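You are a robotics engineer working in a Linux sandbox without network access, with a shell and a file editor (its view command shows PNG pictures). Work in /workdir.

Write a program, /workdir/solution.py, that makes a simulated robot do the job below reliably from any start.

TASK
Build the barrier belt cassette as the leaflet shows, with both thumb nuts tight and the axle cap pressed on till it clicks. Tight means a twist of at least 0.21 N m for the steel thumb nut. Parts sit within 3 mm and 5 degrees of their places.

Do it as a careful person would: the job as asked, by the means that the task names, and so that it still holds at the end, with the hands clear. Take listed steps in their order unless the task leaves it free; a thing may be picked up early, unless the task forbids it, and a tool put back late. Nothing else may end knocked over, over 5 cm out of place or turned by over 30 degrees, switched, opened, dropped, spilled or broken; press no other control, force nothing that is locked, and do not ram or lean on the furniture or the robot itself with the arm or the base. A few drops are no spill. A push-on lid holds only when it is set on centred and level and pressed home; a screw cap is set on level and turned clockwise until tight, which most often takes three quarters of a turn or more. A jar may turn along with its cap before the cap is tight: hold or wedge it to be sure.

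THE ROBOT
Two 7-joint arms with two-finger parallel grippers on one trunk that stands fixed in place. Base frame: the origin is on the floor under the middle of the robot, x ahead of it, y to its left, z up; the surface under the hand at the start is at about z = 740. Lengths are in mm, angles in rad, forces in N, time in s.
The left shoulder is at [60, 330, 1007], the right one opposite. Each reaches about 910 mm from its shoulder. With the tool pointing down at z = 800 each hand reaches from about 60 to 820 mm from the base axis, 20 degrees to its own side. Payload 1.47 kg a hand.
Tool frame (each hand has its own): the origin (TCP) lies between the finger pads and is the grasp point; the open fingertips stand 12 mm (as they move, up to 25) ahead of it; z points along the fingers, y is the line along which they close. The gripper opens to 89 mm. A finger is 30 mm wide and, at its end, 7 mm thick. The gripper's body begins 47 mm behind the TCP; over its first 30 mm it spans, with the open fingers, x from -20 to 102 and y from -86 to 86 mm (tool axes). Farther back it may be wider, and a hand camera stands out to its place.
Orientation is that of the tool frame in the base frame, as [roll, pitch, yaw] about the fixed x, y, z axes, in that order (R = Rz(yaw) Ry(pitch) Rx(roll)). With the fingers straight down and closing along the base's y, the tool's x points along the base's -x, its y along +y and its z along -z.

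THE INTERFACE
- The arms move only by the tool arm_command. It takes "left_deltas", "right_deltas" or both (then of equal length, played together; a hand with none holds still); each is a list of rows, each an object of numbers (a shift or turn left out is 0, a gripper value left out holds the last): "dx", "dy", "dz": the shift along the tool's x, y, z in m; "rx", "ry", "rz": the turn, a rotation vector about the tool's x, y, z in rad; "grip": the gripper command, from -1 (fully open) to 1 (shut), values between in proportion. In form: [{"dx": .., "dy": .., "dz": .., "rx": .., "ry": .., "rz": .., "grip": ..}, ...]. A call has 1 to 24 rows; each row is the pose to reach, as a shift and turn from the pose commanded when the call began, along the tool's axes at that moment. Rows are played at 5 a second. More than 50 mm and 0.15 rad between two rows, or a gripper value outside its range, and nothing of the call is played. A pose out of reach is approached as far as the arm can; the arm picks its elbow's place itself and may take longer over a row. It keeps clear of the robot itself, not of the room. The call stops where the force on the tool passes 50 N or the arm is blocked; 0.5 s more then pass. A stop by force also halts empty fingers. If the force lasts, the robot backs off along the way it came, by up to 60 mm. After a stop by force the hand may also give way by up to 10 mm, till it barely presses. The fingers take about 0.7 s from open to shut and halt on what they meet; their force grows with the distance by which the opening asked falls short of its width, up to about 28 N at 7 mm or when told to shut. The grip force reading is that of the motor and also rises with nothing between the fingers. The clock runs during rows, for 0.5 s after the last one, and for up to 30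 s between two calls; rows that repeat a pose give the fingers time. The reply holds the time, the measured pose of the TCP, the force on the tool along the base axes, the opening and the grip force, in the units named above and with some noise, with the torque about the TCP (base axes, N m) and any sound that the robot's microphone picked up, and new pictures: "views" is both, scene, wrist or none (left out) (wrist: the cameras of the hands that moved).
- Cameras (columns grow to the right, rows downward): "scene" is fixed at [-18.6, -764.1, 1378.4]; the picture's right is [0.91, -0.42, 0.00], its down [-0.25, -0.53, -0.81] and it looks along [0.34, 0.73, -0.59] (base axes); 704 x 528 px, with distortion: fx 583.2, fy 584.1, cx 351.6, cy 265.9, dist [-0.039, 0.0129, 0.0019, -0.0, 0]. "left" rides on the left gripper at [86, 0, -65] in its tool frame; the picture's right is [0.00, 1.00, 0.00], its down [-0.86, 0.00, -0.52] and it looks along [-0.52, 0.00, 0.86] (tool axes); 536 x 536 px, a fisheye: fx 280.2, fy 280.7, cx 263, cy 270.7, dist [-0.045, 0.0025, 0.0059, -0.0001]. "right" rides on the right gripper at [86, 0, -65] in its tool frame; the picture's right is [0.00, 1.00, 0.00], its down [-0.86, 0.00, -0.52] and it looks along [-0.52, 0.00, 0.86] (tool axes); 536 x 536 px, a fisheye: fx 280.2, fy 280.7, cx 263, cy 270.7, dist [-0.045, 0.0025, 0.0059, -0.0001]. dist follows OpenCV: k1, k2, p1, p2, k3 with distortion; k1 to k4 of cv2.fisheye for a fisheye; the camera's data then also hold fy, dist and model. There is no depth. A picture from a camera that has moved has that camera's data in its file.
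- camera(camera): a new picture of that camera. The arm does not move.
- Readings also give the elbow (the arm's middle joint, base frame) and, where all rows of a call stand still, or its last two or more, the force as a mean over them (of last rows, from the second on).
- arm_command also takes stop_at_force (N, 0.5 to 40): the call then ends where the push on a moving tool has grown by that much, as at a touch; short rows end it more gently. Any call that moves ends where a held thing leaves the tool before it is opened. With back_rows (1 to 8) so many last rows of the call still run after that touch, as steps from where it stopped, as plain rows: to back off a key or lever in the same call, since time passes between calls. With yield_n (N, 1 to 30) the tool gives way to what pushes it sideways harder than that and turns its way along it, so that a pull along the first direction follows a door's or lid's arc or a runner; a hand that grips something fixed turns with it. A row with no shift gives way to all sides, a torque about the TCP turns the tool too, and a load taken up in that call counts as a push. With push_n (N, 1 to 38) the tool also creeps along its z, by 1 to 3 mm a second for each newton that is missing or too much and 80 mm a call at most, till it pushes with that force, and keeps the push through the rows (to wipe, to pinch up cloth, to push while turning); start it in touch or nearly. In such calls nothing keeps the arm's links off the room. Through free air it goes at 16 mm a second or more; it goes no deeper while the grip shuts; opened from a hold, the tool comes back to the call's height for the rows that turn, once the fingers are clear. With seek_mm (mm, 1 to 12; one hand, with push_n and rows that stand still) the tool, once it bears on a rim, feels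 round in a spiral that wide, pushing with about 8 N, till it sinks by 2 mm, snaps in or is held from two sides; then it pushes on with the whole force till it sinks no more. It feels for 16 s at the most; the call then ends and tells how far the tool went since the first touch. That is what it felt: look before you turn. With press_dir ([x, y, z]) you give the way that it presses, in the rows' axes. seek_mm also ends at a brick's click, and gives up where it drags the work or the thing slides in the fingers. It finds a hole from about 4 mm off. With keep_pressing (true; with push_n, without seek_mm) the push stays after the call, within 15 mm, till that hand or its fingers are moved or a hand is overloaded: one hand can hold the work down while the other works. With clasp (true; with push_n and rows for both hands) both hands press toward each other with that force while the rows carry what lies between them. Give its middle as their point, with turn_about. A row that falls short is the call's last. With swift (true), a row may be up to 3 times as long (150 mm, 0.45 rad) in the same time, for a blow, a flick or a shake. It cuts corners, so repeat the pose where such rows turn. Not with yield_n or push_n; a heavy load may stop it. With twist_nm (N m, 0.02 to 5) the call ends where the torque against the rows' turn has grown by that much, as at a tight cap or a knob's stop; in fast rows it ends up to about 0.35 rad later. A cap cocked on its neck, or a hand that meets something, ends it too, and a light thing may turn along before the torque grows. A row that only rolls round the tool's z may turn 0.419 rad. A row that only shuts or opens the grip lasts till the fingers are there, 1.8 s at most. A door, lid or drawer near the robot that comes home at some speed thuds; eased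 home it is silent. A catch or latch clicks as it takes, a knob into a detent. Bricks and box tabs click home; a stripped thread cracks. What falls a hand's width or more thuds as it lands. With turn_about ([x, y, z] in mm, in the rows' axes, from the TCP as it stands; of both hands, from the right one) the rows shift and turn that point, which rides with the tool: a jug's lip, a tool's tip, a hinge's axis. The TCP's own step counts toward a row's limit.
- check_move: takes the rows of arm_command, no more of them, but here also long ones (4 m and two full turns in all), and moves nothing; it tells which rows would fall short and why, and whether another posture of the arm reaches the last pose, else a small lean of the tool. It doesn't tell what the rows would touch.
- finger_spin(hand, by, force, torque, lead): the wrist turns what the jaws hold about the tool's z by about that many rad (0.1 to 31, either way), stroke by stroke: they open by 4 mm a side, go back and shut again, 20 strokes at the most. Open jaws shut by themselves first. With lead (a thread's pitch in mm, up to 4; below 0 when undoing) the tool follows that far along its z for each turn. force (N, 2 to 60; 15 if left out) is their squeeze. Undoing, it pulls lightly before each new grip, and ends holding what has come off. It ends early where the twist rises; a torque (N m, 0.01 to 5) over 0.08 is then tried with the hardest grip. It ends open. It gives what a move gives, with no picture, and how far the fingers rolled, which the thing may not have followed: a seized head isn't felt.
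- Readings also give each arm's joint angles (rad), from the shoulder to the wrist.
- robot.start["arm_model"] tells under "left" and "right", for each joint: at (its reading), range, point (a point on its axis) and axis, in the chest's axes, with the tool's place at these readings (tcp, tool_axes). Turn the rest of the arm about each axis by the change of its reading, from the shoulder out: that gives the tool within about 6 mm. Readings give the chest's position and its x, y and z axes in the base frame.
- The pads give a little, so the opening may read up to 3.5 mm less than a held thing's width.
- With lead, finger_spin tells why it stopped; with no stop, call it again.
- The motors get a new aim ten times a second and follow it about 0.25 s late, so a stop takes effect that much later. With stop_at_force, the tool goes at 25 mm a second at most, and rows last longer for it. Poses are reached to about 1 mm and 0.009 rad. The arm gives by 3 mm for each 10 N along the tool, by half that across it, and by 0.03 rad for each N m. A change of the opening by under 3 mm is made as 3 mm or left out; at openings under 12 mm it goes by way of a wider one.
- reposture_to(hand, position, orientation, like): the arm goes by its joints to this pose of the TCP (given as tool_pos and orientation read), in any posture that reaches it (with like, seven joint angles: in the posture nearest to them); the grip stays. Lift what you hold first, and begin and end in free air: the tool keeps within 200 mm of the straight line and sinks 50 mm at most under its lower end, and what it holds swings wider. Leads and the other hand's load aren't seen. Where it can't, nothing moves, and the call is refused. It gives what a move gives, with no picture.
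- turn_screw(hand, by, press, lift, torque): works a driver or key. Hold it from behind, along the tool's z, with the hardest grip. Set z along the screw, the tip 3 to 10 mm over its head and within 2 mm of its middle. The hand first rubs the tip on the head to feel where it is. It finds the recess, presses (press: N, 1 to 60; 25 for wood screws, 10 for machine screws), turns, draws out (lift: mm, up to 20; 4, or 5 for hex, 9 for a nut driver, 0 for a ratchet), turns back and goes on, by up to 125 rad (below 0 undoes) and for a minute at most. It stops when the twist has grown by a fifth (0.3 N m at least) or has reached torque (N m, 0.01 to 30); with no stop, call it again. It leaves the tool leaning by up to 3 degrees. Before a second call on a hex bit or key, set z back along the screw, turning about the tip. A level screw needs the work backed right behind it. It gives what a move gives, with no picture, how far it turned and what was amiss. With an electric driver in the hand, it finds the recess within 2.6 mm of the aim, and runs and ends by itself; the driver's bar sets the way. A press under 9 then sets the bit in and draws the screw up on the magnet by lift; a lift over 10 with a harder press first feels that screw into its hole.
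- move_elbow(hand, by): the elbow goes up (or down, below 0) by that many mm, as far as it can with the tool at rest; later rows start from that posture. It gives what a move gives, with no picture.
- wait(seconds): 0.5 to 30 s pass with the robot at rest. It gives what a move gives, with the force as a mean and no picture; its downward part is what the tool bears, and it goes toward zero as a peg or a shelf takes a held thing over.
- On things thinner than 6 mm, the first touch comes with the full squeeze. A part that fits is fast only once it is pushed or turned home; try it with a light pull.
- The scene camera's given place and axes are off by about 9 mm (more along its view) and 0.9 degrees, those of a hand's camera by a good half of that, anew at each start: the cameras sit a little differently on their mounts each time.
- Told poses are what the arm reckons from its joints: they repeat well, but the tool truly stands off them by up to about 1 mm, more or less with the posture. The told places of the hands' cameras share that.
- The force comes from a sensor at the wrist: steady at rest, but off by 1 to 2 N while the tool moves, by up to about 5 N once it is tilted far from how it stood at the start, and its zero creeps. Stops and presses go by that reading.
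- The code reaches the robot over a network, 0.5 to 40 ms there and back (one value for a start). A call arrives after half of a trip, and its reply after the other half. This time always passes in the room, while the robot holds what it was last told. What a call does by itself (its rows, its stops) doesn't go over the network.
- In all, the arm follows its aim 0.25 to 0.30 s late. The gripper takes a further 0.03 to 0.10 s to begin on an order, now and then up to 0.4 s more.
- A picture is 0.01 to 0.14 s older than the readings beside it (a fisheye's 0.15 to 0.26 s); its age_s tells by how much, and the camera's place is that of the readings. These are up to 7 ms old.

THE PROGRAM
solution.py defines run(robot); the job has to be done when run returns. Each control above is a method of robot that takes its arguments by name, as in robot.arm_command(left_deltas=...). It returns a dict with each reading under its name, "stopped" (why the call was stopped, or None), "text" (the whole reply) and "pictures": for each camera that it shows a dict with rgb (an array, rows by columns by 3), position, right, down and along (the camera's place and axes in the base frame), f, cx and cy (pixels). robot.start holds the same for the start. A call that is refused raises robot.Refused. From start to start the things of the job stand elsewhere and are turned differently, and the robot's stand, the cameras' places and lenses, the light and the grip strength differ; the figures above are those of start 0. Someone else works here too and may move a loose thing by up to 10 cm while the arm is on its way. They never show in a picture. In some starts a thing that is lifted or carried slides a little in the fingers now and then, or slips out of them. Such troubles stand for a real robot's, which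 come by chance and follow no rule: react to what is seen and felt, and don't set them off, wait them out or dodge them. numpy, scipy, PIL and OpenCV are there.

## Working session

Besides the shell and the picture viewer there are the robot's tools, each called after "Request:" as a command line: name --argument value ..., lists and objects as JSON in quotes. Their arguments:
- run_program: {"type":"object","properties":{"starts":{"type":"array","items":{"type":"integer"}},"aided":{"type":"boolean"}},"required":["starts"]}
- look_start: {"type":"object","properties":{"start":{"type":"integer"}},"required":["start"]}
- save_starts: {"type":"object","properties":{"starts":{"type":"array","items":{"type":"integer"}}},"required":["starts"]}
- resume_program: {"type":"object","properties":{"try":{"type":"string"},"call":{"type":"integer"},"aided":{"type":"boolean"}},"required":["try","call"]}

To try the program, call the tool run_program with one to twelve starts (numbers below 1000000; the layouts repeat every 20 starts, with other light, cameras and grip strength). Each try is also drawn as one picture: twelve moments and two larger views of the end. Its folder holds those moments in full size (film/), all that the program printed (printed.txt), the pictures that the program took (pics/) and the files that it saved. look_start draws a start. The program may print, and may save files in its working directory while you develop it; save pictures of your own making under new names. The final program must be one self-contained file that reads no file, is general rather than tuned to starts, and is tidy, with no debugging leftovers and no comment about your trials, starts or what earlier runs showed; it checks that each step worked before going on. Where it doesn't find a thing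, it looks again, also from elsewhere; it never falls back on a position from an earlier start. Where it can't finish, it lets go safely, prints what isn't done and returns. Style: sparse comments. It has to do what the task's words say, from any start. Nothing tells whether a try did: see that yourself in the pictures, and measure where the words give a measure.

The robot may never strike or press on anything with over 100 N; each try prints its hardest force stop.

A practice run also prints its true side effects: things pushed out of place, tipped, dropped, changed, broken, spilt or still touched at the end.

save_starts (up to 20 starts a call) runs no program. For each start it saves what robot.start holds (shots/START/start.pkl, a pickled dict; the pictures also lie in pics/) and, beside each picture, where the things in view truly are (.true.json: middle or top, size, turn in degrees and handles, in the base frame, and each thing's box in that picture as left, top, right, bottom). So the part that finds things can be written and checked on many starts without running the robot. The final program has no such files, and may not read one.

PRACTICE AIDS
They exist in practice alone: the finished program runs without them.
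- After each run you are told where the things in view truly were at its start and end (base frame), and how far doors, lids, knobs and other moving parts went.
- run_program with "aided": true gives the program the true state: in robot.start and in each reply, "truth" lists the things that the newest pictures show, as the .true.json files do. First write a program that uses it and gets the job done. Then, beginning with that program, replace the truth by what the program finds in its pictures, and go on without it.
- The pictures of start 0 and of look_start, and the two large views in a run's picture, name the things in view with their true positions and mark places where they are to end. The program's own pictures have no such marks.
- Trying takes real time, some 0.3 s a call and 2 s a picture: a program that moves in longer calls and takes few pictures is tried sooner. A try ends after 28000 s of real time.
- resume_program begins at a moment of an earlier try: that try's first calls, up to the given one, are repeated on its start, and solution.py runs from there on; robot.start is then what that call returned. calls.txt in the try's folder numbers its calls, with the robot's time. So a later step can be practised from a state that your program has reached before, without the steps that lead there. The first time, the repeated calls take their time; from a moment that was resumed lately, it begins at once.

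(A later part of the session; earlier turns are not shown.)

```bash
cd /workdir && cat src/d_bench.py src/c_arm.py
```

```text
# The parts and their places

Hold = namedtuple('Hold', 'tool width')


def grasp(width, tip, turn=0, tilt=0, roll=0, off=0):
    """The tool's pose on a part, with the fingertips at a height over the part's foot. Angles in degrees."""
    lean = spin(x=deg(roll)) @ spin(y=deg(tilt))
    return Hold(flat(0, 0, deg(turn), tip) @ DOWN @ lean @ shift(-off, 0, -tip_reach(width)), width)


Kind = namedtuple('Kind', 'turns foot merit holds')
ROUND = 24
KINDS = {
    'pad': Kind(2, 0, 0.6, [grasp(20, 5), grasp(12, 5, 90)]),
    'bush': Kind(ROUND, 0, 1.35, [grasp(23.8, 2)]),
    'drum': Kind(ROUND, 0, 0.8, [grasp(54, 2)]),
    'roller': Kind(ROUND, 12, 0.9, [grasp(16.6, 64)]),
    'spool': Kind(ROUND, 0, 0.6, [grasp(55.5, 35)]),
    'pillar': Kind(ROUND, 12, 0.9, [grasp(15.6, 64)]),
    'panel': Kind(2, 12, 0.5, [grasp(4, 71)]),
    'lid': Kind(4, 0, 0.8, [grasp(31.4, 7.5, turn) for turn in (0, 30, 60)]),
    'nut': Kind(ROUND, 0, 1.2, [grasp(29, 3)]),
    'cap': Kind(ROUND, 0, 0.8, [grasp(22, 2)]),
}

Step = namedtuple('Step', 'kind seat entry hold', defaults=[None])
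STEPS = [
    # The hand only fits between the rods if it takes a pad across its corners.
    Step('pad', shift(25, 0, PLATE), POCKET_TOP, grasp(23.3, 9.5, 32, 11, 2.4, -1)),
    Step('pad', shift(-25, 0, PLATE), POCKET_TOP, grasp(23.3, 10, 147, 9.45, -2.4, -0.3)),
    Step('bush', shift(z=PLATE), AXLE_TOP),
    Step('drum', shift(z=26), AXLE_TOP),
    *(Step('roller', shift(*at, PLATE), PIN_TOP) for at in PINS),
    Step('spool', shift(z=39.5), AXLE_TOP),
    Step('bush', shift(z=89.5), AXLE_TOP),
    *(Step('pillar', shift(*at, PLATE), STUD_TOP if at in STUDS else ROD_TOP) for at in CORNERS),
    *(Step('panel', raised(slot, PLATE), SLOT_TOP) for slot in SLOTS),
    Step('lid', shift(z=105.5), AXLE_TOP - 1),
    *(Step('nut', shift(*at, 111.5), STUD_TOP) for at in STUDS),
    Step('cap', shift(z=125.5), AXLE_TOP),
]


@dataclass(eq=False)
class Thing:
    kind: str
    pose: np.ndarray
    merit: float = 0.0

    @property
    def shape(self):
        return SHAPES[self.kind]

    @property
    def cloud(self):
        return carry(self.pose, WHOLE_SHAPES[self.kind].cloud)

    @property
    def ready(self):
        """Whether it stands as the parts do at the start."""
        levels = (0, PLATE) if self.kind in ('roller', 'pillar') else (KINDS[self.kind].foot,)
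        return self.pose[2, 2] > 0.999 and any(abs(self.pose[2, 3] - level) < 1 for level in levels)


def sight(view, kind, around, reach, others=(), count=6):
    """The parts of a kind that a view seems to show, the surest first; a merit over 1 is a find."""
    shape, (turns, _, merit, _) = SHAPES[kind], KINDS[kind]
    yaws = [0] if turns == ROUND else np.arange(0, TURN / turns, deg(15 if kind == 'pad' else 5))
    things = []
    for pose, score in candidates(view, shape, around, reach, yaws, count=count):
        pose, support = refine(view, shape, pose, others, (3, 3, 0.1 if turns < ROUND else 1e-4, 0.3), (2.5, 1.5))
        score *= support * colour_match(view, shape, pose, others) / merit
        things.append(Thing(kind, at_height(pose, around[2, 3]), score))
    return sorted(things, key=lambda thing: -thing.merit)


def overlap(a, b):
    """Whether two sightings claim the same room."""
    return any(np.hypot(*(one.cloud[:, :2] - other.pose[:2, 3]).T).min() < 14 for one, other in ((a, b), (b, a)))


CELLS = np.stack(np.meshgrid(np.arange(100.0, 900, 10), np.arange(-800.0, 700, 10), indexing='ij'), -1)


def carve(views):
    """Points on whatever stands on or beside the table, which is all room through which no view saw the table,
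    and which cells of the table are clear."""
    grid = np.pad(CELLS, ((0, 0), (0, 0), (0, 1)))[:, :, None] + np.outer(np.arange(0, 260, 20), (0, 0, 1))
    free = np.zeros(grid.shape[:3], bool)
    for view in views:
        ground = np.maximum(view.colours['table'], view.colours['brown']) > 0.5
        ground = ndimage.binary_opening(ground, iterations=2).astype(np.float32)
        free |= sample(ground, view.project(grid)) > 0.5
    before_table = (np.cumsum(free[:, :, 0], axis=0) == 0) & free[:, :, 0].any(0)
    solid = (np.cumsum(free, axis=2) == 0) & ~before_table[..., None]
    return grid[solid & ~ndimage.binary_erosion(solid, border_value=1)], free[:, :, 0]


def stands_under(things):
    """The peg board and the panel stand, as (shape, pose), from the parts on them."""
    stands = []
    for kinds, board, holder in ((('roller', 'pillar'), block(80, 55, PLATE), post(3.5, 32)),
                                 (('panel',), block(75, 48, PLATE), block(43, 7, STAND_TOP))):
        poses = [thing.pose for thing in things if thing.kind in kinds]
        if len(poses) > 1:
            places = np.array([pose[:2, 3] for pose in poses])
            x, y = np.linalg.svd(places - places.mean(0))[2][0]
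            stands.append((Shape([board], []), flat(*places.mean(0), np.arctan2(y, x))))
            stands += [(Shape([holder], []), at_height(pose, 0)) for pose in poses]
    return stands


class Bench:
    """What is known about the table: the loose parts, the cassette so far, and the rest."""

    def __init__(self):
        self.things, self.stands, self.clutter, self.table = [], [], np.zeros((0, 3)), None
        self.base, self.built, self.todo = None, SHAPES['base'], list(STEPS)

    def register(self, views):
        """Takes in the parts that views show."""
        seen = []
        for view, kind in product(views, KINDS):
            middle = shift(*view.eye[:2, 3] - 50 * view.hand[:2, 0], KINDS[kind].foot)
            seen += [thing for thing in sight(view, kind, middle, 230) if thing.merit > 0.8]
        for thing in sorted(seen, key=lambda thing: -thing.merit):
            if self.lacks(thing.kind) and apart(thing.pose, self.base) > 65 and not any(
                    overlap(thing, other) for other in self.things):
                self.things.append(thing)
        self.stands = stands_under(self.things)

    def stock(self, kind):
        return [thing for thing in self.things if thing.kind == kind]

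    def lacks(self, kind):
        return len(self.stock(kind)) < sum(step.kind == kind for step in self.todo)

    def forget(self, thing):
        self.things = [other for other in self.things if other is not thing]

    def map_clutter(self, views):
        points, clear = carve(views)
        known = cKDTree(np.vstack([carry(self.base, self.built.cloud)] + [thing.cloud for thing in self.things])[:, :2])
        self.clutter = points[known.query(points[:, :2])[0] > 24]
        self.table = clear | (known.query(CELLS)[0] <= 24)

    def known(self, but=None):
        """All that is known by its shape, as (shape, pose)."""
        return [(thing.shape, thing.pose) for thing in self.things if thing is not but] + [(self.built, self.base)] + self.stands

    def obstacles(self, but):
        return np.vstack([carry(pose, shape.cloud) for shape, pose in self.known(but)] + [self.clutter])

    def free_spots(self, thing):
        """Places on the table with their room to spare round a part."""
        spots = CELLS[::2, ::2].reshape(-1, 2)
        to_edge = 10 * ndimage.distance_transform_edt(np.pad(self.table, 1))[1:-1:2, 1:-1:2].ravel()
        room = np.minimum(to_edge, cKDTree(self.obstacles(thing)[:, :2]).query(spots)[0])
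        room -= np.hypot(*thing.shape.cloud[:, :2].T).max()
        return spots[room > 15], room[room > 15]

    def free_slots(self, thing):
        """The poses that a panel can take in the stand."""
        slots = [raised(pose, PLATE) for shape, pose in self.stands if shape.height == STAND_TOP]
        slots = [slot for slot in slots if all(apart(slot, other.pose) > 20 for other in self.things if other is not thing)]
        return [slot @ spin(z=turn) for slot in slots for turn in (0, np.pi)]

    def around(self, thing):
        """The things near one, as (shape, pose)."""
        return [(shape, pose) for shape, pose in self.known(thing) if shape.rims and apart(pose, thing.pose) < 220]

    def room(self, tool, gaps, others):
        """A rating of the room that the hand has at a pose."""
        points = np.vstack([np.zeros((0, 3))] + [carry(pose, shape.cloud) for shape, pose in others])
        return (2 * min(12, *(clearance(tool, gap, points) for gap in gaps))
                + min(20, clearance(tool, max(gaps), self.clutter)))

    def follow(self, thing, view):
        """Corrects a part's pose from a view. Returns whether it is still about where it was."""
        others, turns = self.around(thing), KINDS[thing.kind].turns
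        near = sight(view, thing.kind, thing.pose, 24, others, 2)[0].pose
        turn = (yaw_of(near) - yaw_of(thing.pose) + np.pi / turns) % (TURN / turns) - np.pi / turns
        starts = thing.pose, shift(*near[:3, 3]) @ spin(z=yaw_of(thing.pose) + turn * (turns < ROUND))
        spread = 3, 3, 0.05 if turns < ROUND else 1e-4, 0.3
        pose, support = max((refine(view, thing.shape, start, others, spread) for start in starts), key=lambda found: found[1])
        colour = colour_match(view, thing.shape, pose, others)
        log('  follow', pose, support, colour)  #DEV
        if support < 0.45 or colour < 0.3:
            return False
        thing.pose = at_height(pose, thing.pose[2, 3])
        return True

    def follow_base(self, view, others=()):
        """Corrects the base's pose from a view. Returns whether it was seen."""
        pose, support = refine(view, self.built, self.base, others, (3, 3, 0.03, 0.6))
        if support < 0.5:
            log('  base?', pose, support)  #DEV
            yaws = yaw_of(self.base) + deg(np.arange(-44, 45, 4))
            pose = candidates(view, self.built, self.base, 120, yaws, count=1)[0][0]
            pose, support = refine(view, self.built, pose, others, (3, 3, 0.05, 0.6))
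        if support < 0.5:
            return False
        bare = Shape(self.built.solids, SHAPES['base'].rims, SHAPES['base'].flanks)
        self.base, own = refine(view, bare, pose, others, (1, 1, 0.01, 0.3), (1.5, 1.5))
        log('  base', pose, support, self.base, own)  #DEV
        return True

    def follow_seat(self, view, seat, others):
        """Corrects the base's pose from close by, so that it is right at one seat whatever the camera's tilt."""
        def place(values):
            return self.base @ seat @ nudge(values) @ inverse(seat)
        values, support = fit([Sighting(view, self.built, place, others)], (1.5, 1.5, 1, 0.006, 0.006, 0.01))
        log('  seat', values * (1, 1, 1, 57, 57, 57), support)  #DEV
        if support[0] > 0.5:
            self.base = place(values * (1, 1, 1, 0, 0, 1))

    def follow_held(self, view, kind, held):
        """A part's pose in the fingers, from a view. It can slide and turn between them, but not leave their middle."""
        pivot = shift(z=tip_reach(view.gap) - 5)

        def moved(values):
            return pivot @ nudge(values) @ inverse(pivot) @ held

        sightings = [Sighting(view, HELD_SHAPES[kind], lambda values: view.hand @ moved(values), [(self.built, self.base)])]
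        twist = {'pad': 0.01, 'lid': 0.03}.get(kind, 0.003)
        values, support = fit(sightings, (1.2, 0.5, 2 if kind == 'panel' else 0.1, 0.003, 0.005, twist), (5, 4, 2.5, 1.5, 1.5))
        log('  held', values * (1, 1, 1, 57, 57, 57), support)  #DEV
        if kind == 'pad':
            # The hand has no room to make up for a pad's tilt.
            change = inverse(held) @ moved(values)
            return held @ flat(*change[:2, 3], yaw_of(change), change[2, 3])
        if support[0] < 0.75 and kind != 'cap':
            slides = np.arange(0, min(30, SHAPES[kind].height / 2), 4)
            twists = np.linspace(-0.3, 0.3, 7) if kind == 'lid' else [0]
            slid, share = max((fit(sightings, (3, 0.5, 15, 0.003, 0.02, 5 * twist), start=(x, 0, z, 0, 0, turn))
                               for x, z, turn in product((-4, 0, 4), slides, twists)), key=lambda found: found[1][0])
            log('  slid', slid * (1, 1, 1, 57, 57, 57), share)  #DEV
            values = slid if share[0] > support[0] + 0.15 else values
        return moved(values * (1, 1, 1, 0, 1, kind == 'lid'))

    def seated(self, step, view):
        shape = SHAPES[step.kind]
        seat, others = self.base @ step.seat, [(self.built, self.base)]
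        pose, support = refine(view, shape, seat, others, (0.6, 0.6, 0.03, 2))
        colour = colour_match(view, Shape([], [], spots=shape.spots[:1]), pose, others)
        log('  seated', inverse(seat) @ pose, support, colour)  #DEV
        return support > 0.4 and colour > 0.4 and abs(pose[2, 3] - seat[2, 3]) < 4

    def tick_off(self, step):
        self.built += SHAPES[step.kind].moved(step.seat)
        self.todo = [other for other in self.todo if other is not step]


# Arms

UPPER_ARM, FOREARM = 297.7, 351.2


class Arm:
    def __init__(self, robot, side, readings):
        self.robot, self.side, self.readings = robot, side, readings
        self.sign = 1 if side == 'left' else -1
        self.shoulder = np.array([60.0, 330.0 * self.sign])
        self.mount, self.aside, self.wall = np.eye(4), 380.0, 450.0
        self.resync()

    def read(self, name):
        return np.array(self.readings[f'{self.side}_{name}'], float)

    @property
    def pose(self):
        pose = shift(*self.read('tool_pos') - (0, 0, TABLE_Z))
        pose[:3, :3] = Rotation.from_euler('xyz', self.read('orientation')).as_matrix()
        return pose

    @property
    def gap(self):
        return float(self.read('finger_gap'))

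    @property
    def force(self):
        """The force on the tool along its own axes."""
        return self.read('contact_force') @ self.pose[:3, :3]

    @property
    def torque(self):
        return self.read('torque') @ self.pose[:3, :3]

    def call(self, name, **arguments):
        reply = getattr(self.robot, name)(**arguments)
        self.readings.update(reply)
        return reply

    def resync(self):
        self.aim, self.samples = self.pose, 1

    def look(self):
        self.play([self.aim])
        picture = self.call('camera', camera=self.side)['pictures'][self.side]
        return View(picture, self)

    def reach(self, pose):
        """How far out from the shoulder the wrist stands."""
        return float(np.hypot(*(carry(pose, (0, 0, -247))[:2] - self.shoulder)))

    def bearing(self, pose):
        x, y = pose[:2, 3] - self.shoulder
        return np.arctan2(y, x)

    def roll(self, pose):
        """The wrist's turn, counted from its dead zone where the camera faces the shoulder."""
        return (yaw_of(pose) - self.bearing(pose)) % TURN

    def posture(self, pose):
        """Joint angles for an upright tool at a pose, with the elbow straight over the line to it."""
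        out, up = self.reach(pose) - 76, carry(pose, (0, 0, -247))[2] - 267
        span = np.clip(np.hypot(out, up), 100, UPPER_ARM + FOREARM - 1)
        lift, bend = (np.arccos((UPPER_ARM ** 2 + a ** 2 - b ** 2) / (2 * UPPER_ARM * a))
                      for a, b in ((span, FOREARM), (FOREARM, span)))
        lean, fold = np.arctan2(out, up) - lift - 0.177, np.pi - bend + 0.399
        return [-self.sign * self.bearing(pose), lean, 0, fold, 0, np.pi - lean - fold, self.sign * (self.roll(pose) - np.pi)]

    def strain(self, pose):
        """How awkward a place is: too far, too near, close to the other arm, or with the elbow out at a wall."""
        reach, (turn, lean, *_) = self.reach(pose), self.posture(at_height(pose, 210))
        elbow = abs(self.shoulder[1]) - UPPER_ARM * np.sin(lean) * np.sin(turn) * (lean < 0)
        to_other = np.hypot(*(pose[:2, 3] - self.shoulder * (1, -1)))
        return (0.3 * max(0, reach - 620, 240 - reach) + max(0, 185 - reach) + max(0, 300 - to_other)
                + max(0, elbow + 75 - self.wall))

    def awkwardness(self, tool):
        """The strain of a tool pose, with the wrist's turn and the tool's lean counted in."""
        margin, lean = np.degrees(np.pi - abs(self.roll(tool) - np.pi)), np.hypot(*tool[:2, 2])
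        outward = tool[:2, 2] @ (np.cos(self.bearing(tool)), np.sin(self.bearing(tool)))
        twist = 0.2 * max(0, (100 if self.reach(tool) < 260 or lean > 0.3 else 60) - margin) + 2 * max(0, 12 - margin)
        return self.strain(tool) + twist + 60 * max(0, outward - 0.35)

    def rolled(self, pose, roll):
        """The pose, turned about the upright to a roll."""
        return shift(*pose[:3, 3]) @ spin(z=roll - self.roll(pose)) @ shift(*-pose[:3, 3]) @ pose

    def play(self, poses, gap=None, **options):
        """Plays poses as rows. Returns whether the arm got to the last one."""
        for first in range(0, len(poses), 24):
            part, rows = poses[first:first + 24], []
            for pose in part:
                six = six_of(inverse(self.aim) @ pose) / (1000, 1000, 1000, 1, 1, 1)
                rows.append(dict(zip(('dx', 'dy', 'dz', 'rx', 'ry', 'rz'), map(float, six))))
                if gap is not None:
                    rows[-1]['grip'] = float(np.clip(1 - 2 * gap / FULL_GAP, -1, 1))
            reply = self.call('arm_command', **{f'{self.side}_deltas': rows}, **options)
            miss = six_of(inverse(part[-1]) @ self.pose)
            if reply['stopped'] or 'now the measured one' in reply['text']:
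                self.resync()
            else:
                self.aim = part[-1]
                if np.linalg.norm(self.read('contact_force')) < 3:
                    self.samples = min(self.samples + 1, 6)
                    self.aim = self.aim @ nudge(miss / self.samples)
            if reply['stopped'] or np.linalg.norm(miss[:3]) > 6 or np.linalg.norm(miss[3:]) > 0.06:
                return False
        return True

    def path(self, start, goal, step=36.0):
        """A line that bows away from the shoulder and whose turn keeps out of the wrist's dead zone."""
        turn = self.roll(goal) + self.bearing(goal) - self.roll(start) - self.bearing(start)
        direct = (turn + np.pi) % TURN - np.pi
        turn = direct if abs(direct) < 0.2 else turn
        rest = six_of(inverse(spin(z=turn) @ start) @ goal)[3:]
        way = goal[:3, 3] - start[:3, 3]
        radii = [np.hypot(*(pose[:2, 3] - self.shoulder)) for pose in (start, goal)]
        length = max(np.linalg.norm(way), max(radii) * abs(self.bearing(goal) - self.bearing(start)))
        count = int(np.ceil(max(1, length / step, (abs(turn) + np.linalg.norm(rest)) / 0.13)))
        poses = []
        for share in np.arange(1, count + 1) / count:
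            poses.append(spin(z=turn * share) @ start @ spin(*rest * share))
            poses[-1][:3, 3] = start[:3, 3] + way * share
            out = poses[-1][:2, 3] - self.shoulder
            poses[-1][:2, 3] += out * max(0, min(450, np.interp(share, (0, 1), radii)) / np.hypot(*out) - 1)
        return poses

    def go(self, *goals, step=36.0, gap=None, **options):
        poses = [self.aim]
        for goal in goals:
            poses += self.path(poses[-1], goal, step)
        return self.play(poses[1:] + poses[-1:], gap, **options)

    def set_gap(self, gap):
        self.play([self.aim] * 2, gap)

    def rise(self, height):
        if self.aim[2, 3] < height - 5:
            self.go(at_height(self.aim, height))

    def swing(self, goal):
        """Goes by the joints into the plain elbow-up posture."""
        try:
            self.call('reposture_to', hand=self.side, position=(goal[:3, 3] + (0, 0, TABLE_Z)).tolist(),
                      orientation=Rotation.from_matrix(goal[:3, :3]).as_euler('xyz').tolist(),
                      like=[float(angle) for angle in self.posture(goal)])
        except self.robot.Refused:
            return self.go(goal)
        self.resync()
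        return np.linalg.norm(self.pose[:3, 3] - goal[:3, 3]) < 5

    def park(self):
        return self.swing(flat(390, self.aside * self.sign, np.pi, 400) @ DOWN)
```

```bash
cd /workdir && cat src/d_search.py src/b_vision.py
```

```text
# Finding a part that may lie anywhere and anyhow

VOXEL = 3.0
ONE_WAY_UP = ('nut', 'cap', 'lid')


def middle_of(shape):
    return np.array([0, 0, shape.height / 2])


def core_of(shape):
    """Points a little inside a shape, counted from its middle."""
    points = shape.cloud - middle_of(shape)
    points = points[np.random.default_rng(0).choice(len(points), 60)]
    return points * (1 - 2 / np.maximum(np.abs(points).max(0), 3))


def flipped(shape, pose):
    return pose @ shift(z=shape.height) @ DOWN


def levelled(shape, pose):
    """The pose of a round part, turned on its own axis till its y is level."""
    return pose @ spin(z=np.arctan2(pose[2, 1], pose[2, 0])) if shape.flanks else pose


def lowest(shape, pose):
    return carry(pose, shape.cloud)[:, 2].min()


def outline_mask(view, things):
    mask = np.zeros(view.image.shape[:2], np.uint8)
    for solids, pose in things:
        for solid in solids:
            pixels = view.project(carry(pose, Shape([solid], []).cloud))
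            cv2.fillConvexPoly(mask, cv2.convexHull(pixels.round().astype(np.int32)), 1)
    return cv2.dilate(mask, np.ones((5, 5))) > 0


def evidence(view, colour, size, others):
    """How strongly each pixel speaks for a stray thing of a colour and size."""
    match = view.colours[colour].astype(np.float32)
    wide = cv2.morphologyEx(np.uint8(match > 0.5), cv2.MORPH_OPEN, np.ones((int(1.4 * size),) * 2))
    alike = [(shape.solids, pose) for shape, pose in others if any(name == colour for name, _ in shape.spots)]
    match[outline_mask(view, alike) | (cv2.dilate(wide, np.ones((7, 7))) > 0)] *= 0.5
    match = np.maximum(match, 0.3 * outline_mask(view, [(shape.solids, pose) for shape, pose in others]))
    match[outline_mask(view, [(gripper(view.gap)[5:-2], view.hand)])] = 0.5
    return cv2.GaussianBlur(match, (0, 0), 1)


def guesses(views, kind, centre, reach, others, table):
    """Poses that put a part where all views show its colour."""
    shape, colour = WHOLE_SHAPES[kind], SHAPES[kind].spots[0][0]
    core, corner = core_of(shape), np.r_[centre[:2, 3] - reach, -2 * VOXEL]
    axes = [np.arange(0, span, VOXEL) for span in (2 * reach, 2 * reach, 170)]
    grid = np.stack(np.meshgrid(*axes, indexing='ij'), -1) + corner
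    size = np.median(np.ptp(shape.cloud, axis=0))
    volume = np.mean([sample(evidence(view, colour, size, others), view.project(grid)) for view in views], 0) ** 2
    volume[cKDTree(CELLS[table]).query(grid[:, :, 0, :2])[0] > 15] = 0
    likely = np.nonzero(volume > 0.1)
    for other, pose in others:
        volume[likely] *= depth_in(other.solids, carry(inverse(pose), grid[likely])) < 2

    def score(places, turns):
        points = places[:, None] + core @ turns.as_matrix().transpose(0, 2, 1)
        inside = ndimage.map_coordinates(volume, ((points - corner) / VOXEL).T, order=1)
        return inside.mean(0) - 0.001 * points[:, :, 2].min(1)

    random, count = np.random.default_rng(0), 1500
    weight = volume.ravel().astype(float) ** 3 + 1e-12
    places = grid.reshape(-1, 3)[random.choice(len(weight), count, p=weight / weight.sum())]
    turns = (Rotation.from_rotvec(np.outer(random.uniform(0, TURN, count), (0, 0, 1)))
             * Rotation.create_group('O')[random.integers(0, 24, count)])
    best = score(places, turns)
    for scale in np.geomspace(1, 0.1, 80):
        tried = places + random.normal(0, 8 * scale, (count, 3))
        turned = Rotation.from_rotvec(random.normal(0, scale * np.array([0.15, 0.15, 0.4]), (count, 3))) * turns
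        scores = score(tried, turned)
        better = scores > best + 0.002
        places[better], best[better] = tried[better], scores[better]
        turns = Rotation.from_quat(np.where(better[:, None], turned.as_quat(), turns.as_quat()))
    chosen = []
    for index in np.argsort(-best):
        if len(chosen) < 48 and np.sum(np.linalg.norm(places[chosen] - places[index], axis=1) < 30) < 12:
            chosen.append(index)
    return [nudge(np.r_[places[index], turns[int(index)].as_rotvec()]) @ shift(*-middle_of(shape)) for index in chosen]


def settle(views, kind, pose, others, widths=(6, 4, 2.5, 1.5, 1.5), square=False):
    """Fits a part in all six ways to several views; or square, as it would rest on a level top."""
    shape, colour = WHOLE_SHAPES[kind], SHAPES[kind].spots[0][0]
    middle, core = shift(*carry(pose, middle_of(shape))), core_of(shape) + middle_of(shape)
    others = [(other, at) for other, at in others if apart(at, pose) < 200]
    hiding = [(other, at) for other, at in others if other.rims]
    views = [view for view in views if view.shows(carry(pose, core), hiding).mean() > 0.5]
    if len(views) < 2:
        return Thing(kind, pose)
    if square:
        pose = levelled(shape, pose)
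        axis = np.abs(pose[2, :3]).argmax()
        pose = middle @ righting(pose[:3, axis] * np.sign(pose[2, axis])) @ inverse(middle) @ pose

    def place(values):
        return middle @ nudge(values) @ inverse(middle) @ pose

    lean = 1e-4 if square else 0.15
    values, support = fit([Sighting(view, shape, place, hiding) for view in views], (4, 4, 4, lean, lean, 0.15), widths)
    pose, low = place(values), lowest(shape, place(values))
    match = np.mean([sample(view.colours[colour], view.project(carry(pose, core))).mean() for view in views])
    pose = raised(pose, (0 if low < 6 else PLATE if low < 16 else low) - low)
    skin = carry(pose, shape.cloud)
    rests = -8 < low and (low < 6 or any(depth_in(other.solids, carry(inverse(at), skin)).max() > -4 for other, at in others))
    free = np.all([depth_in(other.solids, carry(inverse(at), carry(pose, core))) < 1.5 for other, at in hiding], 0).mean()
    merit = support.sum() / (len(views) + 0.5) * min(1, 0.3 + match) * free ** 2
    thing = Thing(kind, pose, merit * (1 if rests else 0.5) + 0.05 * square)
    thing.info = support.mean(), match, rests, free, len(views), square, low  #DEV
    return thing


def standing(views, kind, centre, reach, others, levels):
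    """Poses in which views show a part upright, each with the number of views that agree."""
    seen = [thing for view, level in product(views, levels) for thing in sight(view, kind, at_height(centre, level), reach, others, 3)
            if thing.merit > 0.5 and all(apart(thing.pose, pose) > 12 for shape, pose in others if shape is thing.shape)]
    return [(sum(other.merit > 0.8 and np.linalg.norm((other.pose - thing.pose)[:3, 3]) < 3.5 for other in seen), thing.pose)
            for thing in sorted(seen, key=lambda thing: -thing.merit)]


def search(views, kind, centre, reach, others, table, hints=()):
    """The likeliest place of a part that is none of the other things."""
    shape = WHOLE_SHAPES[kind]
    upright = standing(views, kind, centre, reach, others, (0, PLATE, STUD_TOP)[:2 + (kind == 'lid')])
    agreed = [pose for count, pose in upright if count > 1][:1]
    if agreed and shape.height > 40:
        return Thing(kind, agreed[0], 1)
    starts = agreed or [*hints, *(pose for _, pose in upright[:8]), *guesses(views, kind, centre, reach, others, table)]
    finds = sorted((settle(views, kind, pose, others) for pose in starts), key=lambda thing: -thing.merit)[:3]
    middle, turns = shift(*middle_of(shape)), [np.eye(4), DOWN, spin(y=np.pi / 2), spin(x=np.pi / 2)]
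    finds = [settle(views, kind, levelled(shape, thing.pose) @ middle @ turn @ inverse(middle), others, (3, 2, 1.5, 1.5), square)
             for thing, turn, square in product(finds, turns, (False, True))]
    best = max(finds, key=lambda thing: thing.merit)
    if best.pose[2, 2] < 0 and kind not in ONE_WAY_UP:
        best.pose = flipped(shape, best.pose)
    return best


# Taking a stray part up and standing it right

Regrip = namedtuple('Regrip', 'rating tool width rest')
PLAY = 8.0


def contacts(points, tips):
    """For each place of the fingertip: the length of the patch of points that its pad covers, their share, their middle."""
    points = points[::len(points) // 120 + 1]
    offsets = points[None] - tips[:, None]
    covered = (np.abs(offsets[..., 0]) < 13.5) & (np.abs(offsets[..., 2] + 13) < 12.8)
    weight = covered / np.maximum(covered.sum(1, keepdims=True), 1)
    middle = weight @ points
    return np.sqrt(12 * (weight @ points ** 2 - middle ** 2).sum(1).clip(0)), covered.mean(1), middle[:, ::2]


def headings(pose):
    """Level directions all round, starting from the most level axis of a pose."""
    x, y, _ = pose[:3, np.abs(pose[2, :3]).argmin()]
    return np.arctan2(y, x) + np.arange(24) * TURN / 24


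def pinches(thing):
    """Tool poses with level fingers that grip a part, as (rating, tools, width) for each way of turning the hand."""
    shape = WHOLE_SHAPES[thing.kind]
    pose = levelled(shape, thing.pose)
    skin = carry(pose, Shape(shape.solids[:1], []).skin(1.5))
    for yaw, tilt in product(headings(pose), deg(np.arange(-45, 61, 15))):
        axes = flat(0, 0, yaw) @ DOWN @ spin(y=tilt)
        points = skin @ axes[:3, :3]
        low, high = points.min(0), points.max(0)
        width = high[1] - low[1]
        if width > FULL_GAP - PLAY:
            continue
        tips = np.array(list(product(np.linspace(low[0] - 12, high[0] + 12, 21), [(low[1] + high[1]) / 2],
                                     np.linspace(low[2] + 2, high[2] + 10, 25))))
        (left, share, here), (right, _, there) = (contacts(points[np.abs(points[:, 1] - side[1]) < 0.8], tips)
                                                  for side in (low, high))
        patch, skew = np.minimum(left, right), np.linalg.norm(here - there, axis=1) / width
        tools = np.tile(axes, (len(tips), 1, 1))
        tools[:, :3, 3] = (tips - (0, 0, tip_reach(width))) @ axes[:3, :3].T
        over_table = tools[:, 2, 3] + min((hand_corners(gap) @ axes[2, :3]).min() for gap in (width, width + PLAY))
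        good = (patch > 4) & (skew < 0.33) & (over_table > 0.2)
        rating = 2 * np.minimum(patch, 14) + 12 * share + 2 * np.minimum(over_table, 2) - 30 * skew - 9 * abs(tilt)
        if good.any():
            yield rating[good], tools[good], width


def regrips(thing):
    """Ways to take a part and set it down, the best first: upright if a quarter turn does it, else a step nearer."""
    shape, found = WHOLE_SHAPES[thing.kind], []
    points, axis = thing.cloud, thing.pose[:3, 2]
    for rating, tools, width in pinches(thing):
        axes = tools[0, :3, :3]
        ups = [(axis, 60, shape.height < 20), (np.array([0, 0, 1.0]), 0, True)]
        if thing.kind not in ONE_WAY_UP:
            ups.append((-axis, 60, shape.height < 20))
        elif axis[2] < -0.5:
            ups += [(side * np.cross(axis, axes[:, 1]), 40, True) for side in (-1, 1)]
        for up, gain, may_fall in ups:
            up = up / np.linalg.norm(up)
            x, y, z = up @ axes
            tilt = np.arctan2(x, -z)
            if abs(y) > 0.35 or not deg(-48) < tilt < deg(77):
                continue
            spare = tools[:, :3, 3] @ up + (hand_corners(width) @ (x, y, z)).min() - (points @ up).min() - 1
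            total = rating + gain - 7 * tilt ** 2 - 30 * abs(y) + np.interp(spare, (-8, 0, 60), (-16, 0, 6))
            total[spare < -8 * may_fall] = -1000
            rest = righting(up) @ shift(*-carry(thing.pose, middle_of(shape))) @ thing.pose
            rest = raised(rest, -lowest(shape, rest))
            ranks = np.argsort(-total)[:np.sum(total > -500)]
            found += [Regrip(total[index], tools[index], width, rest)
                      for index in ranks[np.unique(np.geomspace(1, len(ranks), 10).astype(int)) - 1]] if len(ranks) else []
    return sorted(found, key=lambda regrip: -regrip.rating)


def shoves(thing, bench):
    """Ways to push a part into the open with shut fingers, as (rating, the tool's first pose, its shift)."""
    shape = WHOLE_SHAPES[thing.kind]
    points = carry(thing.pose, shape.skin(5))
    middle, foot = carry(thing.pose, middle_of(shape)), points[:, 2].min()
    near = [(other.solids, inverse(pose)) for other, pose in bench.known(thing) if apart(pose, thing.pose) < 280]
    beyond = cKDTree(np.vstack([bench.clutter[:, :2], CELLS[~bench.table]]))

    def room(moved):
        return np.min([beyond.query(moved[:, :2])[0]] + [-depth_in(solids, carry(into, moved)) for solids, into in near], 0)

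    for yaw in headings(levelled(shape, thing.pose)):
        lane = flat(*middle[:2], yaw, foot + 1.5)
        rooms = np.array([room(points + length * lane[:3, 0]) for length in range(0, 101, 10)])
        free = np.cumsum(rooms.min(1) < min(rooms[0].min(), 0) - 2) == 0
        gains = np.where(free, np.minimum(np.median(rooms, 1), 40) - np.arange(11) / 4, -100)
        if gains.argmax() < 2:
            continue
        local = carry(inverse(lane), points)
        behind = local[np.abs(local[:, 1]) < 16, 0].min() - 4
        for quarter, tilt, aside in product(range(4), (0, -20, 20, -35, 35), (0, -6, 6, -12, 12)):
            tool = spin(z=quarter * TURN / 4) @ DOWN @ spin(y=deg(tilt)) @ shift(z=-tip_reach(0))
            tips = carry(tool, list(product((-15, 15), (-7, 7), [tip_reach(0)])))
            tool = lane @ shift(behind - tips[:, 0].max(), aside, -tips[:, 2].min()) @ tool
            if clearance(tool, 0, points) > 1 and clearance(shift(*9 * lane[:3, 0]) @ tool, 0, points) < -2:
                rating = gains.max() / 2 - abs(aside) / 2 - abs(tilt) / 10 - 5 * (quarter % 2 == 0)
                yield rating, tool, (10 * gains.argmax() + 4) * lane[:3, 0]


# Vision

def ramp(value, zero, one):
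    return np.clip((value - zero) / (one - zero), 0, 1)


def sample(image, pixels):
    rows = pixels.reshape(len(pixels), -1, 2).astype(np.float32)
    values = cv2.remap(image, rows, None, cv2.INTER_LINEAR)
    return values.reshape(pixels.shape[:-1] + image.shape[2:])


class View:
    """One picture of a hand camera."""

    def __init__(self, picture, arm):
        self.arm, self.hand, self.gap = arm, arm.pose, arm.gap
        self.told = shift(*np.subtract(picture['position'], (0, 0, TABLE_Z)))
        axes = np.array([picture['right'], picture['down'], picture['along']], float).T
        self.told[:3, :3] = Rotation.from_matrix(axes).as_matrix()
        self.focal = np.array([picture['f'], picture['fy']])
        self.centre = np.array([picture['cx'], picture['cy']])
        self.lens = np.r_[picture['dist'][::-1], 1]
        self.image = cv2.GaussianBlur(np.asarray(picture['rgb'], np.float32), (0, 0), 0.6)
        self.colours = self.classify()

    @property
    def eye(self):
        return self.told @ self.arm.mount

    def classify(self):
        """How well each pixel matches each colour, judged against the table's own."""
        red, green, blue = cv2.split(np.log(cv2.GaussianBlur(self.image, (0, 0), 0.7) + 8))
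        warm, cool, light = red - green, blue - green, np.maximum(red, green)
        table = (warm < -0.13) & (cool - warm > 0.1) & (cool < 0.2) & (light > 4)
        if table.sum() < 500:
            raise Failed('the table is not in view')
        teal = np.median(warm[table])
        warm, cool, light = warm - teal, cool - np.median(cool[table]), light - np.median(light[table])
        return {
            'table': ramp(warm, 0.18, 0.11) * ramp(np.abs(cool), 0.17, 0.09) * ramp(light, -0.9, -0.7),
            'grey': ramp(warm, 0.1, 0.18) * ramp(warm, 0.5, 0.4) * ramp(np.abs(cool), 0.2, 0.13) * ramp(light, -0.7, -0.5),
            'brown': ramp(warm, 0.34, 0.44) * ramp(warm, 0.9, 0.8) * ramp(cool, -0.1, -0.17) * ramp(cool, -0.58, -0.45),
            'yellow': ramp(cool, -0.35, -0.5),
            'red': ramp(warm, 0.75, 0.95),
            'blue': ramp(cool, 0.15, 0.28),
            'dark': ramp(light, -0.1, -0.5),
        }

    def pixels(self, seen):
        """Projects points given in the camera's frame."""
        off = np.hypot(seen[..., 0], seen[..., 1]) + 1e-9
        angle = np.arctan2(off, seen[..., 2])
        return seen[..., :2] * (angle * np.polyval(self.lens, angle ** 2) / off)[..., None] * self.focal + self.centre

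    def project(self, points):
        return self.pixels(carry(inverse(self.eye), points))

    def inside(self, pixels):
        size = self.image.shape[0]
        return (np.abs(pixels - size / 2).max(-1) < size / 2 - 5) & (np.linalg.norm(pixels - size / 2, axis=-1) < 0.53 * size)

    def shows(self, points, things=()):
        """Which points are in the picture and hidden neither by the hand nor by the (shape, pose) things."""
        eye = self.eye[:3, 3]
        shown = self.inside(self.project(points))
        for solids, pose, margin in [(gripper(self.gap)[:-2], self.hand, 0.8)] + [
                (shape.solids, pose, -0.15) for shape, pose in things]:
            local = inverse(pose)
            shown &= ~blocked(carry(local, points), carry(local, eye), solids, margin)
        return shown

    def nearest_edges(self, seen, width):
        """For model edges in the camera's frame: the picture's edge next to each, its normal, and if there is one."""
        at = self.pixels(seen[:, :3])
        along = self.pixels(seen[:, :3] + 0.1 * seen[:, 3:]) - at
        along /= np.linalg.norm(along, axis=1, keepdims=True) + 1e-9
        across = along[:, ::-1] * (-1, 1)
        offsets = np.arange(-width - 1.5, width + 1.51, 0.25)
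        lanes = at[:, None] + offsets[:, None] * across[:, None]
        profile = sum(sample(self.image, lanes + step * along[:, None]) for step in (-1, 0, 1)) / 3
        slope = np.linalg.norm(profile[:, 6:] - profile[:, :-6], axis=2)
        before, middle, after = slope[:, :-2], slope[:, 1:-1], slope[:, 2:]
        offsets = offsets[4:-4]
        merit = ((middle >= before) & (middle > after)) * middle * np.exp(-0.5 * (offsets / width) ** 2)
        best = np.arange(len(at)), merit.argmax(1)
        bend = np.minimum(before[best] - 2 * middle[best] + after[best], -1e-6)
        offset = offsets[best[1]] + 0.125 * np.clip((before[best] - after[best]) / bend, -2, 2)
        return at + offset[:, None] * across, across, merit.max(1) > 11


Sighting = namedtuple('Sighting', 'view shape place others', defaults=[()])


def fit(sightings, spread, widths=(4, 2.5, 1.5, 1.5), start=None):
    """Fits values, with the given spread about zero, so that each sighting's shape at place(values) lies on
    the picture's edges. Returns them and, for each sighting, the share of its edges that were found."""
    spread = np.array(spread, float)
    values = np.zeros(len(spread)) if start is None else np.array(start, float)
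    for width in widths:
        pairs = []
        for view, shape, place, others in sightings:
            pose = place(values)
            edges = shape.edges(carry(inverse(pose), view.eye[:3, 3]))
            edges = edges[view.shows(carry(pose, edges[:, :3]), [(shape, pose), *others])]
            if len(edges) < 6:
                return values, np.zeros(len(sightings))
            lens = inverse(view.eye)
            pairs.append((view, place, lens, edges[:, :3], *view.nearest_edges(move_edges(lens @ pose, edges), width)))

        def misses(trial):
            return [((view.pixels(carry(lens @ place(trial), points)) - target) * across).sum(1)
                    for view, place, lens, points, target, across, _ in pairs]

        found = np.concatenate([pair[-1] for pair in pairs])
        miss = np.concatenate(misses(values))
        slopes = np.array([np.concatenate(misses(values + step)) - miss for step in np.diag(spread * 0.01)]).T / 0.01
        change = np.zeros(len(values))
        for scale in np.geomspace(width, max(0.35, width / 6), 6):
            weight = found / (1 + ((miss + slopes @ change) / scale) ** 2) / max(0.6, width / 3) ** 2
            change = -np.linalg.solve(slopes.T @ (weight[:, None] * slopes) + np.eye(len(values)),
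                                      slopes.T @ (weight * miss) + values / spread)
        values = values + change * spread
    return values, np.array([np.mean(pair[-1] & (np.abs(miss) < 0.9)) for pair, miss in zip(pairs, misses(values))])


def refine(view, shape, pose, others=(), spread=(5, 5, 0.1, 0.5), widths=(4, 2.5, 1.5, 1.5)):
    """Fits x, y, yaw and height of a standing thing."""
    def place(values):
        return pose @ flat(*values)
    values, support = fit([Sighting(view, shape, place, others)], spread, widths)
    return place(values), support[0]


def colour_match(view, shape, pose, others=()):
    """The worst share of a group of the shape's spots that have their colour."""
    shares = [1.0]
    for groups, hiding, unseen in ((shape.spots, others, 0.0), (shape.ground, [(shape, pose), *others], 1.0)):
        for colour, spots in groups:
            points = carry(pose, spots[:, :3])
            points = points[view.shows(points, hiding)]
            enough = len(points) >= len(spots) / 3
            shares.append(sample(view.colours[colour], view.project(points)).mean() if enough else unseen)
    return min(shares)


def candidates(view, shape, around, reach, yaws, step=2.0, count=4):
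    """The likeliest poses of a standing shape within reach of a pose, by edge directions and colours."""
    edges = np.vstack(shape.rims)
    edges = edges[np.abs(edges[:, 5]) < 0.5][::len(edges) // 130 + 1]
    spots = shape.spots + shape.ground
    probes = [(None, edges, 1)] + [(colour, points, 1 / len(spots)) for colour, points in spots]
    inner = int(reach / step)
    border = int(max(np.hypot(*points[:, :2].T).max() for _, points, _ in probes) / step) + 2
    axis = np.arange(-inner - border, inner + border + 1) * step
    grid = np.stack(np.meshgrid(axis, axis, [0], indexing='ij'), -1)[:, :, 0] + around[:3, 3]
    planes, layers = {}, {}

    def layer(z, channel):
        if z not in planes:
            pixels = view.project(grid + (0, 0, z))
            scale = step * view.focal[0] / max(view.eye[2, 3] - around[2, 3] - z, 50)
            image = np.log(sample(cv2.GaussianBlur(view.image, (0, 0), 0.4 * scale), pixels) + 20)
            dx, dy = np.gradient(image, axis=(0, 1))
            tensor = np.dstack([(dx * dx - dy * dy).sum(2), 2 * (dx * dy).sum(2)])
            tensor *= (view.inside(pixels) / ((dx * dx + dy * dy).sum(2) + 0.012))[..., None]
            planes[z] = pixels, cv2.GaussianBlur(tensor, (0, 0), 0.6)
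        if (z, channel) not in layers:
            pixels, tensor = planes[z]
            layers[z, channel] = (sample(view.colours[channel], pixels) if channel in view.colours else
                                  tensor @ np.float32([-np.cos(channel * TURN / 12), -np.sin(channel * TURN / 12)]))
        return layers[z, channel]

    scores = np.zeros((len(yaws), 2 * inner + 1, 2 * inner + 1), np.float32)
    for score, yaw in zip(scores, yaws):
        for colour, part, weight in probes:
            total = np.zeros_like(score)
            for x, y, z, tx, ty, _ in move_edges(spin(z=yaw), part):
                i, j = border + round(x / step), border + round(y / step)
                channel = colour or round(np.arctan2(ty, tx) * 12 / np.pi) % 12
                total += layer(round(z), channel)[i:i + len(score), j:j + len(score)]
            score += total * (weight / len(part))
    best, found = scores.max(0), []
    for _ in range(count):
        i, j = np.unravel_index(best.argmax(), best.shape)
        x, y, z = grid[border + i, border + j]
        found.append((flat(x, y, yaws[scores[:, i, j].argmax()], z), best[i, j]))
        cv2.circle(best, (int(j), int(i)), int(16 / step), -1, -1)
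    return found


def best_quarter(views, shape, pose):
    """Settles which way round a nearly square thing stands."""
    turns = [pose @ spin(z=quarter * TURN / 4) for quarter in range(4)]
    return max(turns, key=lambda turned: sum(refine(view, shape, turned, widths=(1.5,))[1] for view in views))


def calibrate(views, far_views, shape, around):
    """Finds how the camera sits on its mount from views of one thing. Returns the thing's pose and support."""
    arm = views[0].arm
    arm.mount = np.eye(4)
    poses = [candidates(view, shape, around, 36, np.arange(120) * TURN / 120, count=1)[0][0] for view in views]
    poses = [refine(view, shape, pose, spread=(5, 5, 0.05, 10), widths=(5, 4, 3, 2))[0]
             for view, pose in zip(views, poses)]
    terms = np.vstack([np.c_[np.eye(3)[:, :2], -view.told[:3, :3]] for view in views])
    x, y, *offset = np.linalg.lstsq(terms, np.concatenate([pose[:3, 3] for pose in poses]), rcond=None)[0]
    arm.mount = shift(*offset)
    pose = best_quarter(views, shape, flat(x, y, yaw_of(poses[0])))

    def placer(eye):
        return lambda values: eye @ inverse(nudge(values)) @ inverse(eye) @ pose @ flat(*values[6:])

    for used in (views, views + [view for view in far_views if apart(view.eye, pose) < 330]):
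        values, support = fit([Sighting(view, shape, placer(view.eye)) for view in used],
                              (3, 3, 3, 0.01, 0.01, 0.01, 3, 3, 0.05), (3, 2, 1.5, 1.5))
        arm.mount, pose = arm.mount @ nudge(values), pose @ flat(*values[6:])
    return pose, support[:len(views)].min()
```

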